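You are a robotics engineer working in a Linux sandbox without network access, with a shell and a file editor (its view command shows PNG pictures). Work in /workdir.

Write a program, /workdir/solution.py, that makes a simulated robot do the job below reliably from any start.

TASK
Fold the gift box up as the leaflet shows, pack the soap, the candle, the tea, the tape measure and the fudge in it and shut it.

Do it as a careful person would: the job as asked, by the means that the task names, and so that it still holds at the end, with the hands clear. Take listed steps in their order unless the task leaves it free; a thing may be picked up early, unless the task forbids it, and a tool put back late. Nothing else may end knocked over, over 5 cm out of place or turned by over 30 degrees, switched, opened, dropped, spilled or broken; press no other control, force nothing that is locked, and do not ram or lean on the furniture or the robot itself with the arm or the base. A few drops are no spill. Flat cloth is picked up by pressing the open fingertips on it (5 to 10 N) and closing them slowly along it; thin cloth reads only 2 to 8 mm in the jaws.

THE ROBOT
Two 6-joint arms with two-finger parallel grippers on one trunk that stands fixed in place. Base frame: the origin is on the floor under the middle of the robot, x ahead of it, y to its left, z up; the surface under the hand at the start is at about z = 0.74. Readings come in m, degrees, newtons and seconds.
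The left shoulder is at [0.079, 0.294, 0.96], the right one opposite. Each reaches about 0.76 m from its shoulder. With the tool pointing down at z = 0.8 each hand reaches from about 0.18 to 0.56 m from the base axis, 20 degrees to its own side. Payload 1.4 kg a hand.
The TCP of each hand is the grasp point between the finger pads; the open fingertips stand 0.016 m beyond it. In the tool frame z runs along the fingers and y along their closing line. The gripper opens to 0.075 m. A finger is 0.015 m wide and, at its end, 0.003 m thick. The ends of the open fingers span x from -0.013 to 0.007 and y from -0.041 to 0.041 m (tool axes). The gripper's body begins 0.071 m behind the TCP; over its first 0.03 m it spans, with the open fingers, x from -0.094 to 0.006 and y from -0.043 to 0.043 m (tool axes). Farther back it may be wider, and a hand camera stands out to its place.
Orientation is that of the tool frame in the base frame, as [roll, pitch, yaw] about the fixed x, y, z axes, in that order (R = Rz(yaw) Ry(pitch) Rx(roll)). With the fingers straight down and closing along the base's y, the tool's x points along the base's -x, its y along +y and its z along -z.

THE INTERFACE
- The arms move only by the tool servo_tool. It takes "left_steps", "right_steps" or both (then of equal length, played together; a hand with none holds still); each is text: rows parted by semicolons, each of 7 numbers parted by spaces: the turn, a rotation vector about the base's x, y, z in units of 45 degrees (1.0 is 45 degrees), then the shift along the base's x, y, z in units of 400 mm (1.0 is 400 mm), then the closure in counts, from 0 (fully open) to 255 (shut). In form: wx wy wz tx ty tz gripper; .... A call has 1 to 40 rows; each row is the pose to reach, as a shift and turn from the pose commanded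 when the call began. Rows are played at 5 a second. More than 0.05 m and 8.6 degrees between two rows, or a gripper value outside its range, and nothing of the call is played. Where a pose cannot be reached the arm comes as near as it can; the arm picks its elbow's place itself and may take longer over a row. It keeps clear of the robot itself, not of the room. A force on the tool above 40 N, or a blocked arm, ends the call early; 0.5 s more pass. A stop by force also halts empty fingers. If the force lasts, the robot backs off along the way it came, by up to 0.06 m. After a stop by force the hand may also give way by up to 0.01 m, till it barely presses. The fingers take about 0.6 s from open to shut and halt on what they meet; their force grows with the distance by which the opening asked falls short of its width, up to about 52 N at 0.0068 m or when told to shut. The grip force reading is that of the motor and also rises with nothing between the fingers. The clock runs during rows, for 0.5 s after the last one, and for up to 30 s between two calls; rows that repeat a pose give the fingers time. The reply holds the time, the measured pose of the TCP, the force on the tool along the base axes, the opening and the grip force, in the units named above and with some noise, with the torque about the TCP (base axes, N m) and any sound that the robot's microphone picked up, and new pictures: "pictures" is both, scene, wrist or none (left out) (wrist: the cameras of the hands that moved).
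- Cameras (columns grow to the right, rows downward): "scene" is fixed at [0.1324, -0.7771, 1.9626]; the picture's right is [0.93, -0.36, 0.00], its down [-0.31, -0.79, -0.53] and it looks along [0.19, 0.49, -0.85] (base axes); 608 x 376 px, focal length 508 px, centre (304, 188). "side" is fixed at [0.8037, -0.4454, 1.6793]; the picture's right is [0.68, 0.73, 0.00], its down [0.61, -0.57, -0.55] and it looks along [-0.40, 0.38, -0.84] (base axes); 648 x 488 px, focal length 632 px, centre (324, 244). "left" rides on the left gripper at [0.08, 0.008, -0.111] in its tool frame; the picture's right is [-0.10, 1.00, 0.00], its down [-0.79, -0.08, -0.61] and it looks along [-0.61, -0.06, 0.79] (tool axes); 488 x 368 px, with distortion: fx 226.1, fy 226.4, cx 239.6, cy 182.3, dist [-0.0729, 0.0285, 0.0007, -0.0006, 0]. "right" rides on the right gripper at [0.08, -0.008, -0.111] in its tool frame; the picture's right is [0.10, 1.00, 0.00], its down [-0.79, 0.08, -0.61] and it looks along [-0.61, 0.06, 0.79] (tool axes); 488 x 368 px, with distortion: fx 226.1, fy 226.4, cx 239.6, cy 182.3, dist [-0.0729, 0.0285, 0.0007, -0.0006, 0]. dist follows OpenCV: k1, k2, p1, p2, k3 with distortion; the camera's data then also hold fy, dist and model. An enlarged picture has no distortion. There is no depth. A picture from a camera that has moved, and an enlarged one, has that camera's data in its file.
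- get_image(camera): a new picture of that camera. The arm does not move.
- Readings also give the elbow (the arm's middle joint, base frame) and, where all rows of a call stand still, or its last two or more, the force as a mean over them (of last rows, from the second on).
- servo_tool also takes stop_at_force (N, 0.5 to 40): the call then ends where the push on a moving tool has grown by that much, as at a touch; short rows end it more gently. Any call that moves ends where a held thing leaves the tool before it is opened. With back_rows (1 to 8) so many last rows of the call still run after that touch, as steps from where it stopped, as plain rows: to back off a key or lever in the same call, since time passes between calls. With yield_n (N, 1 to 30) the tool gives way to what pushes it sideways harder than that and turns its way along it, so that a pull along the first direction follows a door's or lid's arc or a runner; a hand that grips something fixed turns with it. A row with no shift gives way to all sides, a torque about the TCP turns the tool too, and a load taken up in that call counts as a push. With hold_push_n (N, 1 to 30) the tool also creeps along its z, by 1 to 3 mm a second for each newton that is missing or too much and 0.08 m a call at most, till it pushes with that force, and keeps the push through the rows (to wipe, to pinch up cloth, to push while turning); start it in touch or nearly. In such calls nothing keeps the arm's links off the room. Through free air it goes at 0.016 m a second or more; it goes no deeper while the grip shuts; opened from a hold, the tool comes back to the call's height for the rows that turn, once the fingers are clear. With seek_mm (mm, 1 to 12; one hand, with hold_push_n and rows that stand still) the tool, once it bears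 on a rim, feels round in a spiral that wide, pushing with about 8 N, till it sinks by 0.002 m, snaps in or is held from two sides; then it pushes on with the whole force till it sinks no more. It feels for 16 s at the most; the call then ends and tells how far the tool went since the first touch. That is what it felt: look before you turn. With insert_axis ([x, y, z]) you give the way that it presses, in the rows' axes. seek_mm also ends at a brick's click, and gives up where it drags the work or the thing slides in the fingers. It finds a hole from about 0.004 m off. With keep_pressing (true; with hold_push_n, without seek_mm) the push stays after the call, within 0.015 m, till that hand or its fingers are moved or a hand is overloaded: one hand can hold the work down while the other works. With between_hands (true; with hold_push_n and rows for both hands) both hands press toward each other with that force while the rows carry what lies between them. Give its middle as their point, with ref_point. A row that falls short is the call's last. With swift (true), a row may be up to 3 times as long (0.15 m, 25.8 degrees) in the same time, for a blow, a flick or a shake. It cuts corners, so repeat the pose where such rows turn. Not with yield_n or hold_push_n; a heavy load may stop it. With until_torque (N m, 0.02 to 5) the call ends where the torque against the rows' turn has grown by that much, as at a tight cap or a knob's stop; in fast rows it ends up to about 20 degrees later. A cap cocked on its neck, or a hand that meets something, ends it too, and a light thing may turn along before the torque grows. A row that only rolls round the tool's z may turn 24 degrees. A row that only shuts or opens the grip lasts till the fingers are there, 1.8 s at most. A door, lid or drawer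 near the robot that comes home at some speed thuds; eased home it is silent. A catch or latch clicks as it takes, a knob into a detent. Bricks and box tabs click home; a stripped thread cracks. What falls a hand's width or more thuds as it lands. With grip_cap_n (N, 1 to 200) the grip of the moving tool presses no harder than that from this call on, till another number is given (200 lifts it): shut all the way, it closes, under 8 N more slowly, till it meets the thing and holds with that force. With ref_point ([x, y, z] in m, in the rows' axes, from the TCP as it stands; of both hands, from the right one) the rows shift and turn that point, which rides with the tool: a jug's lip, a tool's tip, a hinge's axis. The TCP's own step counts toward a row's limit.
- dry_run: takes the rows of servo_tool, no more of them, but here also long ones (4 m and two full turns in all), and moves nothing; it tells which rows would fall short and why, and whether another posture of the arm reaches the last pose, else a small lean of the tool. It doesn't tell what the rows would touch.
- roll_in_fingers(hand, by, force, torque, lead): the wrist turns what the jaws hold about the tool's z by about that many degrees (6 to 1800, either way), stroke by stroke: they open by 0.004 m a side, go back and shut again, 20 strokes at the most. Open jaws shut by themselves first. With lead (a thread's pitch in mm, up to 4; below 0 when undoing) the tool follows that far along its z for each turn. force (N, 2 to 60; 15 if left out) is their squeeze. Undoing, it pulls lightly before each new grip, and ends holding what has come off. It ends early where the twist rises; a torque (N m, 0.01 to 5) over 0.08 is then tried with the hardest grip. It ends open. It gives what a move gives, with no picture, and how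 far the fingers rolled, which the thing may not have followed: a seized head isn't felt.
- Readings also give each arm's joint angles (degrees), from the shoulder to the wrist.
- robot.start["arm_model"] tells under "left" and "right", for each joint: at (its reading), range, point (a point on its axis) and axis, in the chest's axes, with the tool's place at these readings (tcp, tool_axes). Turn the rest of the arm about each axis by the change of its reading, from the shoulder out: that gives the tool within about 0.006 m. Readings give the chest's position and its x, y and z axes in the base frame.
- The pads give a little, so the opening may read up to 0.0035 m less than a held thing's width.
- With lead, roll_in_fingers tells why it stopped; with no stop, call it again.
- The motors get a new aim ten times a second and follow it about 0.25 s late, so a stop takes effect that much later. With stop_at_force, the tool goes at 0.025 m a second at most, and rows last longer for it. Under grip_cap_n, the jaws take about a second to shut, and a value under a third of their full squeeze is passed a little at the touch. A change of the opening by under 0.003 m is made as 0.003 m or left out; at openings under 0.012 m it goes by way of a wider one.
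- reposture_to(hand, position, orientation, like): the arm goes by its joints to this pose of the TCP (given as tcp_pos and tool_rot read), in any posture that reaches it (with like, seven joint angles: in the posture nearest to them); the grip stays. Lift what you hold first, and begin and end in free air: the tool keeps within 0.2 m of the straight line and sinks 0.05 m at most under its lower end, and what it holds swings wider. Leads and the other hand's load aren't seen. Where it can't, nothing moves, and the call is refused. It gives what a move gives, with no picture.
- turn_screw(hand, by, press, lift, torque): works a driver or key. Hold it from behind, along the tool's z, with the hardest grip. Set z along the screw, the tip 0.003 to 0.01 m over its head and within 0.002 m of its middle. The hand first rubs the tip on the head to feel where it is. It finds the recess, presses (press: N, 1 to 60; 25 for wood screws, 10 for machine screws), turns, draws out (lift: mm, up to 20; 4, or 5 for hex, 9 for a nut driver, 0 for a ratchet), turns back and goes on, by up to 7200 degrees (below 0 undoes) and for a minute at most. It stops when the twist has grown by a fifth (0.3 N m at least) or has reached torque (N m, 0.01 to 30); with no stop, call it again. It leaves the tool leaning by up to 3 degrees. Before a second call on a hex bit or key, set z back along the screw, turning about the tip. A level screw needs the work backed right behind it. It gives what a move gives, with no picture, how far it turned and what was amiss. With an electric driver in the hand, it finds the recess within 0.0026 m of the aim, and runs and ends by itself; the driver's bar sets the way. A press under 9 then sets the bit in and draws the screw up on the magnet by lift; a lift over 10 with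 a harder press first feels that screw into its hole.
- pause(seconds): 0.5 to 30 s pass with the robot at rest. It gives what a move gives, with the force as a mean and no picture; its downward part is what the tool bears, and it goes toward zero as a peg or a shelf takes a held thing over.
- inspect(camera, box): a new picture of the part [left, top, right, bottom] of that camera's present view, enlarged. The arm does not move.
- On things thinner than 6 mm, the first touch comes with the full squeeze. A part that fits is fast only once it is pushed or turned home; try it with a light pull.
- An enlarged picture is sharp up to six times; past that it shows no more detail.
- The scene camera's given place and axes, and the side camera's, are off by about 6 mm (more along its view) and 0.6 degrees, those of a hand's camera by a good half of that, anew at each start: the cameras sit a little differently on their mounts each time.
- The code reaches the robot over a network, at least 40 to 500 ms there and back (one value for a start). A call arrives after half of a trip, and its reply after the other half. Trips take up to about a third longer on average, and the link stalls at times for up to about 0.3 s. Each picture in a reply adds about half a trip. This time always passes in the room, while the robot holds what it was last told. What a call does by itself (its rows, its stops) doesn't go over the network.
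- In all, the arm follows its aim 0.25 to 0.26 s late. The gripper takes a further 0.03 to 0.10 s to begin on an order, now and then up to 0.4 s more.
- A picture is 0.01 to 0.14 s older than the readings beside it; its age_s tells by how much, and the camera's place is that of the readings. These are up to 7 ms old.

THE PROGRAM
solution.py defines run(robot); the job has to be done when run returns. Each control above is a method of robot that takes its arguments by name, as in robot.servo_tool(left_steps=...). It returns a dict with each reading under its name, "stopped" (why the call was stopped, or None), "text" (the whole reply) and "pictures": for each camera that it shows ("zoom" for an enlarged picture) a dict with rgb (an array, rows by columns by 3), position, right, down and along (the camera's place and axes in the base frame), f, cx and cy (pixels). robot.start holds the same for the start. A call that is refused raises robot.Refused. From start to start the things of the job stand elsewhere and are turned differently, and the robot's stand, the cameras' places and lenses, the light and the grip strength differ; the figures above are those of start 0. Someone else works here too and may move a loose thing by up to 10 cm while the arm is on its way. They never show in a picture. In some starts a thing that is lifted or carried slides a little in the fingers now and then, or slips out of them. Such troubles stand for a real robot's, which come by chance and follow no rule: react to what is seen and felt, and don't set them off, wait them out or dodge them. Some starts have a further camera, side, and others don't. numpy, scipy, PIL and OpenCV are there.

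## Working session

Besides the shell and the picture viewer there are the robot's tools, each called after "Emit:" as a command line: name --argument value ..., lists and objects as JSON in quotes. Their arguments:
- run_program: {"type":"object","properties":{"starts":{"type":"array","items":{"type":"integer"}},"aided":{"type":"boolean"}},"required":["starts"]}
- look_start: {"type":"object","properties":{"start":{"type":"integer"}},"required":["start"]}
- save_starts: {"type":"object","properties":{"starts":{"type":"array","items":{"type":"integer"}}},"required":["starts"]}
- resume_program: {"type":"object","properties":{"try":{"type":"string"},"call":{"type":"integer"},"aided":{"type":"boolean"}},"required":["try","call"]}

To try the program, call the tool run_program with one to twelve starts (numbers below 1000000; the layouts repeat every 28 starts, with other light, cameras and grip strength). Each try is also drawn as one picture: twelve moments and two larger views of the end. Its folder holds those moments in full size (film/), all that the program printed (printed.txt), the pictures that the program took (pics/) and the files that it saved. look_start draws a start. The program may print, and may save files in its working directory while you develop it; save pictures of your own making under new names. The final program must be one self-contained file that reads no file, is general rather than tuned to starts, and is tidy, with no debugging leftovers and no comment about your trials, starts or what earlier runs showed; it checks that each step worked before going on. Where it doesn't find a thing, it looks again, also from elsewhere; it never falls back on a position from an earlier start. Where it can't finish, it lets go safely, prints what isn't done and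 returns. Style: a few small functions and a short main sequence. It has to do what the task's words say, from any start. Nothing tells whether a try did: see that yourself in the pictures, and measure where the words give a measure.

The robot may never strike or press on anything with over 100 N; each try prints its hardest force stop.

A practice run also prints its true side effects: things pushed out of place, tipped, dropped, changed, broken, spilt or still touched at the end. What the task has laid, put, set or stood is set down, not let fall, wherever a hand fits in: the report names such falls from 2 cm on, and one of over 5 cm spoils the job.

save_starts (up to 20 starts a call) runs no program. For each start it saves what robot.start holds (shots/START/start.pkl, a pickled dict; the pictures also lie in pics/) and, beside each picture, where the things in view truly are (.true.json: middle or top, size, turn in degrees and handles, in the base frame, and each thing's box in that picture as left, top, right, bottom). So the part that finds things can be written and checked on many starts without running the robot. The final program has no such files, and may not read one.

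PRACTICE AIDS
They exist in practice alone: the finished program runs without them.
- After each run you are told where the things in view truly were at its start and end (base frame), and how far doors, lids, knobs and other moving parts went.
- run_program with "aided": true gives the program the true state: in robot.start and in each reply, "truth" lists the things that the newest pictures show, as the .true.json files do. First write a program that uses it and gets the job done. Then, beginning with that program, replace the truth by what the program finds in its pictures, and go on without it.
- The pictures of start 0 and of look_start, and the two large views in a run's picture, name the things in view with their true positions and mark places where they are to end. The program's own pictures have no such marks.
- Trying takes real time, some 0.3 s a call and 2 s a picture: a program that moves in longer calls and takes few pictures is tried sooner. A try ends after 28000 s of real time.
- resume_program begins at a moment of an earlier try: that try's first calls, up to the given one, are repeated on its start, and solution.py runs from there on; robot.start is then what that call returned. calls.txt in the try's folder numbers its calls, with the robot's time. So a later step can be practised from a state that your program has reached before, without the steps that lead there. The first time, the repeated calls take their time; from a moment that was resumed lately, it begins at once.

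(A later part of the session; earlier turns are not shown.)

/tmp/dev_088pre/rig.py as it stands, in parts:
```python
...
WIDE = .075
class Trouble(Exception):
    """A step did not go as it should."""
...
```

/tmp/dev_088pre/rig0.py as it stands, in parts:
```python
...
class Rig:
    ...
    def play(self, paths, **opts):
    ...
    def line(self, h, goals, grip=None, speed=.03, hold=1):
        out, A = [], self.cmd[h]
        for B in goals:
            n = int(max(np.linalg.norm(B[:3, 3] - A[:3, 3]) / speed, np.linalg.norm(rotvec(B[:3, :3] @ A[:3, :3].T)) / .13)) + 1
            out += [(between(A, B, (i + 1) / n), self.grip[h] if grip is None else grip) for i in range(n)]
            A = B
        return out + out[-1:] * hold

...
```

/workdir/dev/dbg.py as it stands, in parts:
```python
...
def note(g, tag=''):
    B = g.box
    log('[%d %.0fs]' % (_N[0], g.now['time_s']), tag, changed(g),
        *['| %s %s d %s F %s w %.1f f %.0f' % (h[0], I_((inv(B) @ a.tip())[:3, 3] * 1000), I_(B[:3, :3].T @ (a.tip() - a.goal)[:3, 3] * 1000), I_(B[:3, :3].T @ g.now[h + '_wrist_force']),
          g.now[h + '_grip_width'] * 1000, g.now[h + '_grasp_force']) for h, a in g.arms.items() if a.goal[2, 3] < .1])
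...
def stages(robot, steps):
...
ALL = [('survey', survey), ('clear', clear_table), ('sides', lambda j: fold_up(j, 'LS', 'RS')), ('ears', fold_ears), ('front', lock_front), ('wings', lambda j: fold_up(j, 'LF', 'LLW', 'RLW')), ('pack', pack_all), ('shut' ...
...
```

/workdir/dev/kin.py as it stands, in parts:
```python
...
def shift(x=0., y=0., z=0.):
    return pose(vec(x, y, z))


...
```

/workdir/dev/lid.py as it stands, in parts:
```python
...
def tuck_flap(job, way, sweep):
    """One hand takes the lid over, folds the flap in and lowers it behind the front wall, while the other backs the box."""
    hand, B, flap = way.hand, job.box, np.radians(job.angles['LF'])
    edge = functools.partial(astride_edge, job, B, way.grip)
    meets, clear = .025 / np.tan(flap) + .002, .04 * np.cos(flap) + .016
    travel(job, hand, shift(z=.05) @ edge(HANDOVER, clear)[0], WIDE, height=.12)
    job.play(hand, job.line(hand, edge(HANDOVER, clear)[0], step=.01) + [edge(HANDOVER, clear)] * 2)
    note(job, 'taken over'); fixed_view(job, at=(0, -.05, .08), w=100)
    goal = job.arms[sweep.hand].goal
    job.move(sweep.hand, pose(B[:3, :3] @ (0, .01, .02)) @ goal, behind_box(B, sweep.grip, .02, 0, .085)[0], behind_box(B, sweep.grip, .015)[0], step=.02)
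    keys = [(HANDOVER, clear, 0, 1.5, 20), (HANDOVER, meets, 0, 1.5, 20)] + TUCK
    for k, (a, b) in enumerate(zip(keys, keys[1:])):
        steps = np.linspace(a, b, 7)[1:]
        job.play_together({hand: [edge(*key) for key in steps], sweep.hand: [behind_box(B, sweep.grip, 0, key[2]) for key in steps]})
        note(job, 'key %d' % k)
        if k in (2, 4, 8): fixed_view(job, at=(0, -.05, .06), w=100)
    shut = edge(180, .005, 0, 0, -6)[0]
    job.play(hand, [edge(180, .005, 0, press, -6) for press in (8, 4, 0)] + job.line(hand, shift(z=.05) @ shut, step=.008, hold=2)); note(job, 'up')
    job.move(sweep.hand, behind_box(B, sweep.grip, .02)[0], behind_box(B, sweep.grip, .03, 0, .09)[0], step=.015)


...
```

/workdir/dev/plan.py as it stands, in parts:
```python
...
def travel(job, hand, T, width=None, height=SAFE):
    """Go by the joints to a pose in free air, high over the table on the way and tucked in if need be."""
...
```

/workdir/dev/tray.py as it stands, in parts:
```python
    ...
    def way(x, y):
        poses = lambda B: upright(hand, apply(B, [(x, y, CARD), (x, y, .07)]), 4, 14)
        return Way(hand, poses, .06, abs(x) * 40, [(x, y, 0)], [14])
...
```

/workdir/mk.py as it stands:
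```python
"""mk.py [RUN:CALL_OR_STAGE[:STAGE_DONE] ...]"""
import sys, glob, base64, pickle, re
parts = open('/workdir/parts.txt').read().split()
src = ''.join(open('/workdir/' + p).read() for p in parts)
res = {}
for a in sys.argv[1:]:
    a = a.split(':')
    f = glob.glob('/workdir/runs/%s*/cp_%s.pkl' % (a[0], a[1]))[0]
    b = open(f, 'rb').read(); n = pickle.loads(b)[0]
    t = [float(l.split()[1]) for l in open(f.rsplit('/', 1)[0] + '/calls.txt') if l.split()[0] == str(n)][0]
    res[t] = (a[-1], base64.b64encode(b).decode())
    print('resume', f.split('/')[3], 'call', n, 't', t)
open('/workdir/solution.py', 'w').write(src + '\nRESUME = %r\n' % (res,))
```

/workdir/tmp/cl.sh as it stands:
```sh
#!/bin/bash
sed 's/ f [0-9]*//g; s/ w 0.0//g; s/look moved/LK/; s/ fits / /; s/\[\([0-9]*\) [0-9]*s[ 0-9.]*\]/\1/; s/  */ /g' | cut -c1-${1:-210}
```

View /workdir/runs/089_start9/sheet.png

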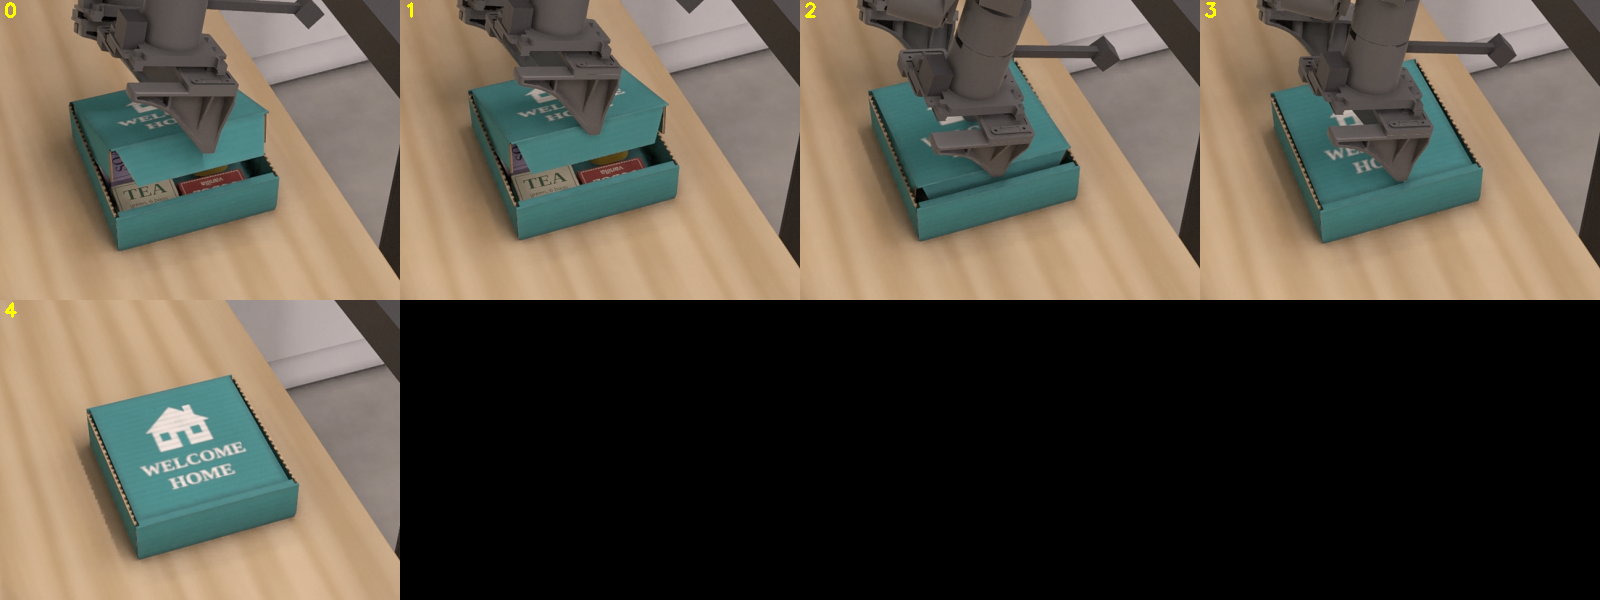

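```bash
cd /workdir; cat > tmp/e_fail.py <<'E'


_tuck = tuck_flap
_F = []
def tuck_flap(job, way, sweep):
    if not _F:
        _F.append(1); raise Trouble('on purpose')
    _tuck(job, way, sweep)
def run(robot):
    stages(robot, ALL)
E
cp tmp/e_fail.py tmp/e.py; python3 mk.py 088_start9:pack
```

```text
resume 088_start9 call 773 t 1817.3
```

Emit:
resume_program --try "088_start9" --call 773 --aided true

```text
start 9: the program ran to its end; ended at 2010 s after 85 calls; force stops 0; side effects: none; picture: runs/090_start9/film.png
truly, at the start (base frame, m): gift box middle [0.444, 0.094, 0.741], turned -162.0 degrees; soap middle [0.428, 0.338, 0.75], turned -156.0 degrees; gift box inside top [0.445, 0.092, 0.743], turned -162.0 degrees; candle middle [0.647, 0.34, 0.75], turned -106.0 degrees; tea middle [0.467, 0.443, 0.75], turned -174.0 degrees; tape measure middle [0.32, -0.241, 0.749], turned -99.0 degrees; fudge middle [0.573, -0.307, 0.75], turned 162.0 degrees; gift box right back ear middle [0.375, -0.051, 0.741], turned to 0.0 degrees (shut 90.0, open 0.0); gift box right side middle [0.339, 0.059, 0.741], turned to 0.0 degrees (shut 90.0, open 0.0); gift box right lid wing middle [0.42, -0.157, 0.741], turned to 0.0 degrees (shut 90.0, open 0.0); gift box right front ear middle [0.302, 0.17, 0.741], turned to -0.0 degrees (shut 90.0, open 0.0); gift box back wall middle [0.481, -0.017, 0.741], turned to -0.0 degrees (shut 90.0, open 0.0); gift box lid middle [0.515, -0.122, 0.741], turned to 0.0 degrees (shut 90.0, open 0.0); gift box front wall middle [0.408, 0.204, 0.741], turned to -0.0 degrees (shut 90.0, open 0.0); gift box wall top middle [0.399, 0.231, 0.741], turned to -0.0 degrees (shut 90.0, open 0.0); gift box inner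 wall middle [0.391, 0.257, 0.741], turned to 0.0 degrees (shut 90.0, open 0.0)
truly, at the end (base frame, m): gift box middle [0.423, 0.013, 0.741], turned 179.0 degrees; soap middle [0.472, -0.007, 0.753], turned -91.0 degrees; gift box inside top [0.423, 0.012, 0.743], turned 179.0 degrees; candle middle [0.418, -0.039, 0.753], turned 16.0 degrees; tea middle [0.466, 0.06, 0.753], turned 177.0 degrees; tape measure middle [0.383, 0.015, 0.752], turned -1.0 degrees; fudge middle [0.394, 0.074, 0.753], turned -3.0 degrees
truly, parts that move: gift box right back ear turns from 90 (shut) to 0 (open) degrees: 0 at the start, 0 to 90.8 on the way, 89.5 at the end; gift box right side turns from 90 (shut) to 0 (open) degrees: 0 at the start, 0 to 89.5 on the way, 89.5 at the end; gift box right lid wing turns from 90 (shut) to 0 (open) degrees: 0 at the start, 0 to 89.4 on the way, 88.5 at the end; gift box right front ear turns from 90 (shut) to 0 (open) degrees: -0 at the start, -0 to 89.6 on the way, 89.6 at the end; gift box back wall turns from 90 (shut) to 0 (open) degrees: -0 at the start, -0.1 to 90.5 on the way, 88.4 at the end; gift box lid turns from 90 (shut) to 0 (open) degrees: 0 at the start, -1.1 to 93.8 on the way, 93.8 at the end; gift box front wall turns from 90 (shut) to 0 (open) degrees: -0 at the start, -0 to 89.7 on the way, 89.4 at the end; gift box wall top turns from 90 (shut) to 0 (open) degrees: -0 at the start, -0 to 89.7 on the way, 87.3 at the end
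```

```bash
cd /workdir; cat runs/090_start9/out.txt | tmp/cl.sh 150 | tail -n +8
```

```text
786 holds wall IW=91.0 | l 6,-86,27 d 6,2,0 F -1,-1,12 w 9.0
790 lifted LF=72.2 LID=12.2 LLW=89.5 RLW=89.4 | l 6,-86,28 d 6,2,1 F -0,1,13 w 9.0
796 LK 3,5,-1 313/31 err 1,0,-0.2 LF=63.7(-1.9) LID=-0.8(+0.3) LFE=89.6(+0.2)
sweep (180, 15) False tuck (0, -15) BW 15 LID -0
BEFORE SWEEP 796
800 holds wall WT=89.0 | l 5,-85,27 d 5,3,-0 F -1,-0,11 w 9.0
803 swept LID=22.5 | l 5,-86,27 d 5,2,-0 F 1,-0,12 w 9.0
807 swept BW=90.5 LID=65.0 | r -2,24,89 d -2,-3,-4 F -0,-1,3
trying again: on purpose
 lid 24659,13594,8740,10195,10869,15004,11116
812 LK 1,8,0 174/18 err 2,3,-0.1
{}
sweep (180, 15) False tuck (0, -15) BW 49 LID 26
BEFORE SWEEP 815
819 holds wall BW=44.0 IW=92.4 WT=88.1 | l 6,-86,27 d 6,2,0 F -1,1,13 w 8.7
822 swept LID=46.5 | l 6,-86,27 d 6,2,0 F -0,-1,12 w 8.7
826 swept BW=90.5 LID=65.1 | r -0,26,87 d -0,-1,-5 F 1,-1,2
828 taken over LID=66.4 WT=87.3 | r -1,25,86 d -1,-2,-7 F -1,0,2
832 key 0 LID=65.0 | r -6,100,35 d -6,2,-3 F 1,1,1
833 key 1 BW=89.7 LF=99.1 LID=68.1 | r -5,100,34 d -5,2,-4 F 1,10,3
834 key 2 BW=88.8 LID=69.1 | r -6,101,33 d -6,3,-5 F 2,12,2
837 key 3 BW=86.3 LBE=89.3 LID=81.7 RBE=89.3 RLW=88.7 | l 7,-37,78 d 7,-5,-6 F -2,-6,2 w 75.0 | r -6,101,33 d -6,3,-5 F 1,9,1
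838 key 4 BW=87.0 LID=88.0 | l 6,-39,62 d 6,-3,-7 F -3,-5,2 w 75.0 | r -6,101,33 d -6,3,-5 F 0,9,0
841 key 5 LF=92.3 | l 3,-42,60 d 3,1,-3 F -3,4,2 w 74.4 | r -7,99,35 d -7,1,-3 F 2,0,0
842 key 6 LF=89.7 LID=88.7 | l 4,-44,66 d 4,6,4 F 3,-0,3 w 74.7 | r -7,99,35 d -7,1,-3 F 2,0,0
843 key 7 BW=89.4 LBE=90.9 LF=87.4 LID=92.8 RBE=90.8 | l 6,-48,56 d 6,4,3 F 1,0,14 w 74.7 | r -8,99,35 d -8,1,-3 F 1,1,0
844 key 8 BW=88.6 LBE=89.7 LF=86.4 LID=93.6 RBE=89.7 | l 5,-47,56 d 5,5,3 F 0,1,17 w 74.7 | r -8,99,36 d -8,1,-2 F 2,2,-0
847 up LLW=88.6 | r -8,99,35 d -8,1,-3 F 1,1,1
 lid 21962,10449,7731,8675,8507,9695,5687
853 LK -3,-0,1 143/6 err -1,-0,-0.4
{}
{}
CHECKPOINT shut 858
```

```bash
cd /workdir; cat > tmp/e.py <<'E'


_tuck = tuck_flap
_F = []
def tuck_flap(job, way, sweep):
    if not _F:
        _F.append(1)
        edge = functools.partial(astride_edge, job, job.box, way.grip)
        travel(job, way.hand, shift(z=.05) @ edge(150, .036)[0], WIDE, height=.12)
        job.play(way.hand, job.line(way.hand, edge(150, .036)[0], step=.01) + [edge(a, .036) for a in (153, 156, 159, 162, 165, 165, 165)]); note(job, 'low')
        raise Trouble('on purpose')
    job.box = job.box @ shift(y=.005)
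    _tuck(job, way, sweep)
def run(robot):
    stages(robot, ALL)
E
sed -i 's/        if k in (2, 4, 8): fixed_view(job, at=(0, -.05, .06), w=100)/        if k in (4,): fixed_view(job, at=(0, -.05, .06), w=100)/; s/; fixed_view(job, at=(0, -.05, .08), w=100)//' dev/lid.py; python3 mk.py 088_start9:pack
```

```text
resume 088_start9 call 773 t 1817.3
```

Emit:
resume_program --try "088_start9" --call 773 --aided true

```text
start 9: the program ran to its end; ended at 2022 s after 83 calls; force stops 0; side effects: none; picture: runs/091_start9/film.png
truly, at the start (base frame, m): gift box middle [0.444, 0.094, 0.741], turned -162.0 degrees; soap middle [0.428, 0.338, 0.75], turned -156.0 degrees; gift box inside top [0.445, 0.092, 0.743], turned -162.0 degrees; candle middle [0.647, 0.34, 0.75], turned -106.0 degrees; tea middle [0.467, 0.443, 0.75], turned -174.0 degrees; tape measure middle [0.32, -0.241, 0.749], turned -99.0 degrees; fudge middle [0.573, -0.307, 0.75], turned 162.0 degrees; gift box right back ear middle [0.375, -0.051, 0.741], turned to 0.0 degrees (shut 90.0, open 0.0); gift box right side middle [0.339, 0.059, 0.741], turned to 0.0 degrees (shut 90.0, open 0.0); gift box right lid wing middle [0.42, -0.157, 0.741], turned to 0.0 degrees (shut 90.0, open 0.0); gift box right front ear middle [0.302, 0.17, 0.741], turned to -0.0 degrees (shut 90.0, open 0.0); gift box back wall middle [0.481, -0.017, 0.741], turned to -0.0 degrees (shut 90.0, open 0.0); gift box lid middle [0.515, -0.122, 0.741], turned to 0.0 degrees (shut 90.0, open 0.0); gift box front wall middle [0.408, 0.204, 0.741], turned to -0.0 degrees (shut 90.0, open 0.0); gift box wall top middle [0.399, 0.231, 0.741], turned to -0.0 degrees (shut 90.0, open 0.0); gift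 box inner wall middle [0.391, 0.257, 0.741], turned to 0.0 degrees (shut 90.0, open 0.0)
truly, at the end (base frame, m): gift box middle [0.423, 0.016, 0.741], turned 178.0 degrees; soap middle [0.472, -0.005, 0.753], turned -91.0 degrees; gift box inside top [0.423, 0.014, 0.743], turned 178.0 degrees; candle middle [0.417, -0.035, 0.753], turned 16.0 degrees; tea middle [0.464, 0.061, 0.753], turned 177.0 degrees; tape measure middle [0.383, 0.016, 0.752], turned -1.0 degrees; fudge middle [0.394, 0.071, 0.753], turned -6.0 degrees
truly, parts that move: gift box right back ear turns from 90 (shut) to 0 (open) degrees: 0 at the start, 0 to 90.1 on the way, 89.6 at the end; gift box right side turns from 90 (shut) to 0 (open) degrees: 0 at the start, 0 to 89.6 on the way, 89.6 at the end; gift box right lid wing turns from 90 (shut) to 0 (open) degrees: 0 at the start, 0 to 89.4 on the way, 88.4 at the end; gift box right front ear turns from 90 (shut) to 0 (open) degrees: -0 at the start, -0 to 89.6 on the way, 89.6 at the end; gift box back wall turns from 90 (shut) to 0 (open) degrees: -0 at the start, -0 to 90.5 on the way, 87.6 at the end; gift box lid turns from 90 (shut) to 0 (open) degrees: 0 at the start, -1.1 to 94.6 on the way, 94.6 at the end; gift box front wall turns from 90 (shut) to 0 (open) degrees: -0 at the start, -0 to 89.8 on the way, 89.4 at the end; gift box wall top turns from 90 (shut) to 0 (open) degrees: -0 at the start, -0 to 89.7 on the way, 87.5 at the end
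```

```bash
cd /workdir; cat runs/091_start9/out.txt | tmp/cl.sh 150 | sed -n '/low/,$p'
```

```text
809 low LID=79.5 WT=87.5 | l 5,-83,81 d 5,-6,-4 F -2,1,-0 w 74.4 | r -0,26,82 d -0,-1,-10 F -0,1,1
trying again: on purpose
 lid 23718,12939,8616,6680,10326,12543,9910
816 LK 4,5,0 129/12 err 2,-1,-0.1
{}
sweep (180, 0) True tuck (0, -15) BW 47 LID 43
BEFORE SWEEP 819
823 holds wall BW=48.2 LBE=89.3 RBE=89.3 | l 3,-101,5 d 3,0,5 F -1,-2,14
826 swept BW=82.1 LID=61.4 | l 3,-100,5 d 3,1,5 F -0,-2,14 | r -4,62,81 d -4,-4,-1 F 2,2,1
830 swept BW=82.9 LID=63.7 | r -4,61,79 d -4,-6,-4 F 3,1,1
832 taken over BW=84.2 LID=68.8 | r -6,57,77 d -6,-4,-5 F 1,0,1
834 key 0 LID=70.7 | r -4,99,34 d -4,1,-4 F 2,1,0
835 key 1 LF=100.3 LID=72.2 | r -6,96,33 d -6,-2,-5 F 1,7,1
836 key 2 | r -5,96,33 d -5,-2,-5 F 2,10,1
837 key 3 BW=86.1 LID=80.5 | l 6,-41,81 d 6,-10,-3 F -1,-7,3 w 75.0 | r -5,96,33 d -5,-2,-5 F 1,9,0
838 key 4 BW=86.9 LID=87.0 RLW=88.5 | l 5,-43,64 d 5,-8,-5 F -2,-6,3 w 75.0 | r -6,95,33 d -6,-3,-5 F 2,9,1
841 key 5 LF=93.4 LID=88.2 | l 2,-45,60 d 2,-3,-3 F -2,1,2 w 74.7 | r -8,95,35 d -8,-3,-3 F 1,1,0
842 key 6 LF=85.1 LID=94.6 | l 3,-46,57 d 3,4,-5 F 2,0,3 w 74.4 | r -8,96,35 d -8,-2,-3 F 1,0,-0
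843 key 7 | l 4,-46,56 d 4,6,2 F -0,-1,14 w 74.4 | r -8,96,34 d -8,-2,-4 F 2,-0,0
844 key 8 | l 3,-46,56 d 3,6,2 F 0,0,17 w 74.4 | r -8,96,34 d -8,-2,-4 F 1,1,1
845 up LLW=88.4 | r -8,96,34 d -8,-2,-4 F 2,0,0
 lid 22171,10481,7982,8992,8814,9499,5677
851 LK 1,-4,0 136/17 err 2,-1,0.2
{}
{}
CHECKPOINT shut 856
```

```bash
cd /workdir; for s in 9 12 4; do echo "=== $s"; sed -n '/CHECKPOINT ears/,/CHECKPOINT front/p' runs/088_start$s/out.txt | sed -n '/rolled/,$p' | sed 's/| r [^|]*$//' | grep -v "^trying" | tmp/cl.sh 135 | tail -n +6; done; cat tmp/t1.py | head -20
```

```text
=== 9
474 rolling IW=55.5 | l 3,-80,15 d 3,1,-13 F 3,-0,3 w 30.0 
475 rolling IW=58.8 | l 2,-81,14 d 2,-0,-8 F 1,-2,4 w 27.3 
476 rolling | l 4,-80,7 d 4,-2,1 F 3,-7,18 w 29.7 
477 rolling FW=90.0 IW=109.1 RS=88.6 WT=71.2 | l 4,-89,7 d 4,-1,0 F -1,-2,2 w 8.4 
478 rolling IW=106.9 WT=73.4 | l 3,-89,11 d 3,-1,2 F 1,-4,18 w 9.0 
482 LK 1,-1,0 270/18 err 2,1,-0.2 IW=89.5(-0.4) FW=89.6(-1.3) LS=88.6(-0.5)
 NOTE 488 heard: click, click
488 seated WT=89.8 | l 2,-89,54 d 2,-2,2 F 0,1,28
491 LK -1,-1,0 366/13 err 1,1,-0.1 IW=89.6(-0.6) FW=89.4(-1.3)
CHECKPOINT front 491
=== 12
526 rolling IW=53.3 | l 4,-82,15 d 4,-2,-13 F 3,-2,2 w 30.6 
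527 rolling IW=57.8 | l 4,-84,13 d 4,-3,-8 F 2,-3,5 w 27.0 
528 rolling IW=56.8 | l 5,-81,5 d 5,-3,-1 F 2,-6,16 w 30.9 
529 rolling FW=90.1 IW=111.0 RS=88.7 WT=69.1 | l 5,-91,4 d 5,-3,-2 F -4,-1,0 w 8.3 
 NOTE 530 stopped in row 9 (left hand): the held thing left the tool; the commanded pose is now the measured one [-1.6, 0.0, 3.0] [0.3,
530 rolling RFE=89.8 | l 2,-91,4 d 0,0,0 F 2,0,3 w 8.5 
534 LK -1,-8,1 172/25 err 0,-0,1.8 IW=57.2(+30.5)! FW=51.6(-1.5) LFE=87.2(+2.8) RS=87.8(+7.4)!
540 seated FW=53.9 IW=76.0 LFE=90.4 LS=90.1 RFE=91.1 RS=90.1 WT=46.1 | l 2,-86,52 d 2,1,0 F 1,0,28
 unsure 263 59
546 LK 4,1,0 219/17 err 5,0,1.6
551 seated IW=74.1 LFE=93.4 WT=47.8 | l 2,-89,53 d 2,-2,1 F 1,-0,28
554 LK -3,-1,-0 255/30 err 2,-0,1.6 IW=56.6(+7.8)! FW=51.6(-1.0) LFE=89.1(+2.8) RS=87.9(+6.4)! LS=85.1(-4.8) LBE=90.7(+4.4)
554 pin at [(0, 0.025, 0)]: [12. 0.053] IW=63.0 RFE=89.5 WT=50.3 | l 1,-83,71 d -2,3,1 F -0,0,-1
560 rolled | l 5,-97,38 d 5,-0,-2 F 2,-1,0 w 75.0 
561 rolling | l -0,-90,49 d -0,1,-1 F -0,0,-2 w 75.0 
562 rolling FW=63.8 IW=61.5 | l -0,-81,53 d -0,-1,-3 F 0,-0,-2 w 75.0 
563 rolling FW=86.8 IW=59.5 | l 0,-67,57 d 0,2,1 F 2,-4,-1 w 75.0 
564 rolling FW=90.5 LFE=93.3 | l -1,-69,41 d -1,5,6 F 0,-3,4 w 61.2 
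565 rolling FW=87.9 IW=87.2 LFE=89.3 WT=58.0 | l 3,-81,14 d 3,-0,-14 F 0,1,1 w 35.9 
566 rolling IW=91.2 WT=64.8 | l 5,-83,11 d 5,-2,-10 F 1,-2,1 w 28.1 
567 rolling FW=89.4 IW=84.7 LFE=91.0 RFE=90.4 WT=67.6 | l 4,-81,6 d 4,-3,-1 F 1,-7,17 w 30.9 
568 rolling IW=112.0 LFE=89.7 RFE=89.7 | l 6,-92,5 d 6,-4,-2 F -3,-1,1 w 8.3 
 NOTE 569 stopped in row 9 (left hand): the held thing left the tool; the commanded pose is now the measured one [-1.7, 0.2, 3.1] [-1.5
569 rolling IW=110.4 WT=69.7 | l 4,-92,5 d 0,0,0 F 2,0,3 w 8.5 
573 LK -6,-4,-1 300/2 err -3,-0,0.6 IW=89.2(-0.3) FW=89.8(-0.7) LBE=90.7(+3.6)
579 seated IW=108.2 LS=88.3 | l 1,-89,54 d 1,-2,2 F 2,1,28
582 LK -0,2,0 378/5 err -3,2,0.7 IW=89.2(-0.2) FW=89.7(-1.1) LBE=90.7(+4.4)
587 seated IW=107.9 | l 0,-87,55 d 0,-0,3 F 1,1,28
590 LK 0,-0,0 387/5 err -3,1,0.7 IW=89.0(-0.0) FW=89.7(-1.4) LBE=90.7(+4.0)
CHECKPOINT front 590
=== 4
464 rolling | l 1,-81,19 d 1,-0,-9 F 2,-1,4 w 30.7 
465 rolling IW=56.2 | l 2,-82,16 d 2,-2,-5 F 2,-3,5 w 27.2 
466 rolling IW=58.4 | l 3,-81,7 d 3,-3,0 F 2,-7,18 w 29.2 
467 rolling FW=89.9 IW=108.8 RS=88.4 WT=71.5 | l 3,-90,5 d 3,-2,-2 F -5,-2,0 w 8.6 
 NOTE 468 heard: click, click
468 rolling IW=99.1 WT=81.3 | l 4,-90,7 d 4,-2,-2 F -0,-3,17 w 9.2 
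 unsure 188 64
476 LK -4,-5,-1 212/17 err -2,-0,-0.7
CHECKPOINT front 476
exec(open('/workdir/tmp/vl.py').read())
def job_at(run, cp):
    g=Job.__new__(Job); g.arms={h:Arm.__new__(Arm) for h in SIDE}; g.sight=Sight.__new__(Sight)
    restore(g,base64.b64encode(open('/workdir/runs/%s/cp_%s.pkl'%(run,cp),'rb').read())); return g
if __name__=='__main__':
  for run,cp in (('088_start7',615),('088_start6',630)):
    g=job_at(run,cp); print({k:round(v,1) for k,v in g.angles.items()})
    W=strokes(g,'RLW'); print(len(W))
    for w in W[::2][:6]:
        s=w.stroke; print(np.round(s.inner,3), s.steps[0], s.steps[-1], max(s.steps,key=lambda t:t[::-1]), round(w.cost,1), np.round(w.poses(np.eye(4))[:,:3,3],3).tolist())
    print(len(wall_grips(g)), find_spot(g,[W])[1], find_spot(g,[])[1])
```

```bash
cd /workdir; sed -n '/CHECKPOINT survey/,$p' runs/088_start33/out.txt | grep -A12 "^draw" | grep -v "sees\|^--" | tmp/cl.sh 150 | head -24; grep -c "^draw" runs/088_start*/out.txt | tr '\n' ' '; grep -h "^draw" -A4 runs/088_start4/out.txt | tmp/cl.sh 150
```

```text
draw tea score 5.2 -76,25,0 19,-10,20 50 -45
94 tea moved -1,-2,1 err 1,0,0 z 750
98 on top | l 130,389,17 d 4,3,5 F -2,-0,4 w 30.1
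99 drawn | l 50,384,16 d 4,-4,4 F 5,-1,1 w 29.8
103 tea moved 19,77,-0 err 1,1,-0 z 750
draw tea score 4.3 -76,25,0 19,-7,20 50 -45
106 tea moved -0,0,-0 err 1,1,-1 z 750
110 on top | l 133,389,17 d 3,2,5 F -1,-0,4 w 30.1
111 drawn | l 55,381,16 d 5,-7,4 F 5,-0,2 w 29.8
115 tea moved 18,76,0 err 1,1,-0 z 750
draw tea score 10.3 -76,25,0 19,-7,20 53 -45
118 tea moved -0,0,0 err 1,1,-0 z 750
122 on top | l 133,391,16 d 5,5,5 F -1,-1,4 w 29.8
123 drawn | l 54,384,16 d 6,-4,5 F 6,-1,2 w 29.4
127 tea moved 17,66,-2 err 0,1,-1 z 750
draw tea score 5.7 -76,25,0 19,14,20 53 -45
130 tea moved -0,1,-0 err 0,1,-1 z 750
134 on top | l 143,392,16 d 7,3,5 F -2,-1,4 w 30.1
135 drawn | l 64,387,17 d 7,-3,6 F 6,-0,1 w 29.8
139 tea moved 14,71,-2 err 1,0,0 z 750
draw tea score 7.5 -76,25,0 19,0,20 47 -45
142 tea moved 0,0,-1 err 1,1,-1 z 750
146 on top | l 121,386,17 d 7,1,5 F -4,-2,4 w 29.8
147 drawn | l 39,379,15 d 6,-8,3 F 5,-1,2 w 29.4
runs/088_start0/out.txt:0 runs/088_start1/out.txt:0 runs/088_start10/out.txt:0 runs/088_start12/out.txt:1 runs/088_start13/out.txt:0 runs/088_start3/out.txt:0 runs/088_start33/out.txt:44 runs/088_start4/out.txt:1 runs/088_start6/out.txt:0 runs/088_start7/out.txt:0 runs/088_start8/out.txt:0 runs/088_start9/out.txt:0 draw soap score 18.7 -79,-11,0 -20,13,20 44 35
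 sees 0.93
104 soap moved -2,-1,0 err -3,-2,-0 z 750
108 on top | l -384,-178,20 d -5,4,6 F 0,-0,6 w 30.4
109 drawn | l -307,-207,21 d -2,5,7 F -4,1,2 w 30.5
```

```bash
cd /workdir; for s in 0 1 3 4 6 7 8 9 10 12 13 33; do echo "== $s $(grep -o 'CHECKPOINT [a-z]* [0-9]*' runs/088_start$s/out.txt | awk '{printf "%s ", $3}') :: $(sed '/CHECKPOINT pack/q' runs/088_start$s/out.txt | grep 'NOTE\|AGAIN' | grep -v 'heard: click' | sed 's/  NOTE //; s/stopped in row [0-9]* //; s/; the commanded.*//; s/\[.*//' | cut -c1-60 | head -6 | tr '\n' '|')"; done; sed '/CHECKPOINT pack/q' runs/088_start9/out.txt | grep -o '^\[[0-9]* [0-9]*s\|CHECKPOINT [a-z]*' | grep -B1 CHECK | tr '\n' ' '
```

```text
== 0 38 126 407 484  :: 84 (right hand): the held thing left the tool|93 (right hand): the held thing left the tool|221 (right hand): LIMIT at 40 N  |241 (right hand): LIMIT at 40 N  |287 (right hand): LIMIT at 40 N  |AGAIN the inner wall does not click in|
== 1 39 112 374 452 518 729 822 1058  :: 181 (right hand): LIMIT at 40 N  |207 (right hand): LIMIT at 40 N  |219 (right hand): LIMIT at 40 N  |231 (right hand): LIMIT at 40 N  |254 (right hand): LIMIT at 40 N  |511 (left hand): the held thing left the tool|
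== 3 38 93 330 405 448 599 686  :: 161 (left hand): LIMIT at 40 N  |313 (left hand): LIMIT at 40 N  |
== 4 38 130 364 438 476 657 743  :: 148 (left hand): the held thing left the tool|347 (left hand): LIMIT at 40 N  |
== 6 38 110 338 413 475  :: 274 (right hand): the held thing left the tool|443 (left hand): the held thing left the tool|AGAIN found no place for the box that suits the next step|AGAIN found no place for the box that suits the next step|AGAIN found no place for the box that suits the next step|
== 7 38 110 350 427 469  :: 171 (left hand): LIMIT at 40 N  |456 (right hand): the held thing left the tool|AGAIN found no place for the box that suits the next step|AGAIN found no place for the box that suits the next step|AGAIN found no place for the box that suits the next step|
== 8 38 93 290 366 409 602 681  :: 193 (left hand): LIMIT at 40 N  |396 (left hand): the held thing left the tool|588 (right hand): the held thing left the tool|
== 9 39 109 372 446 491 688 773  :: 457 (left hand): the held thing left the tool|657 (right hand): the held thing left the tool|
== 10 38 117 322 399 442 614 698  :: 123 (right hand): LIMIT at 40 N  |238 (left hand): LIMIT at 40 N  |247 (left hand): LIMIT at 40 N  |429 (left hand): the held thing left the tool|
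== 12 38 128 418 495 590  :: 256 (left hand): LIMIT at 40 N  |288 (left hand): LIMIT at 40 N  |300 (left hand): LIMIT at 40 N  |530 (left hand): the held thing left the tool|569 (left hand): the held thing left the tool|615 (right hand): the held thing left the tool|
== 13 38 86 434 510 579 739 828  :: 93 (right hand): LIMIT at 40 N  |105 (right hand): LIMIT at 40 N  |365 (right hand): LIMIT at 40 N  |428 (right hand): LIMIT at 40 N  |547 (right hand): the held thing left the tool|563 (right hand): the held thing left the tool|
== 33 38  :: AGAIN the things cannot be cleared away|AGAIN the things cannot be cleared away|AGAIN the things cannot be cleared away|
CHECKPOINT survey -- [109 220s CHECKPOINT clear -- [372 805s CHECKPOINT sides -- [446 1012s CHECKPOINT ears -- [491 1124s CHECKPOINT front -- [688 1636s CHECKPOINT wings -- [773 1817s CHECKPOINT pack 
```

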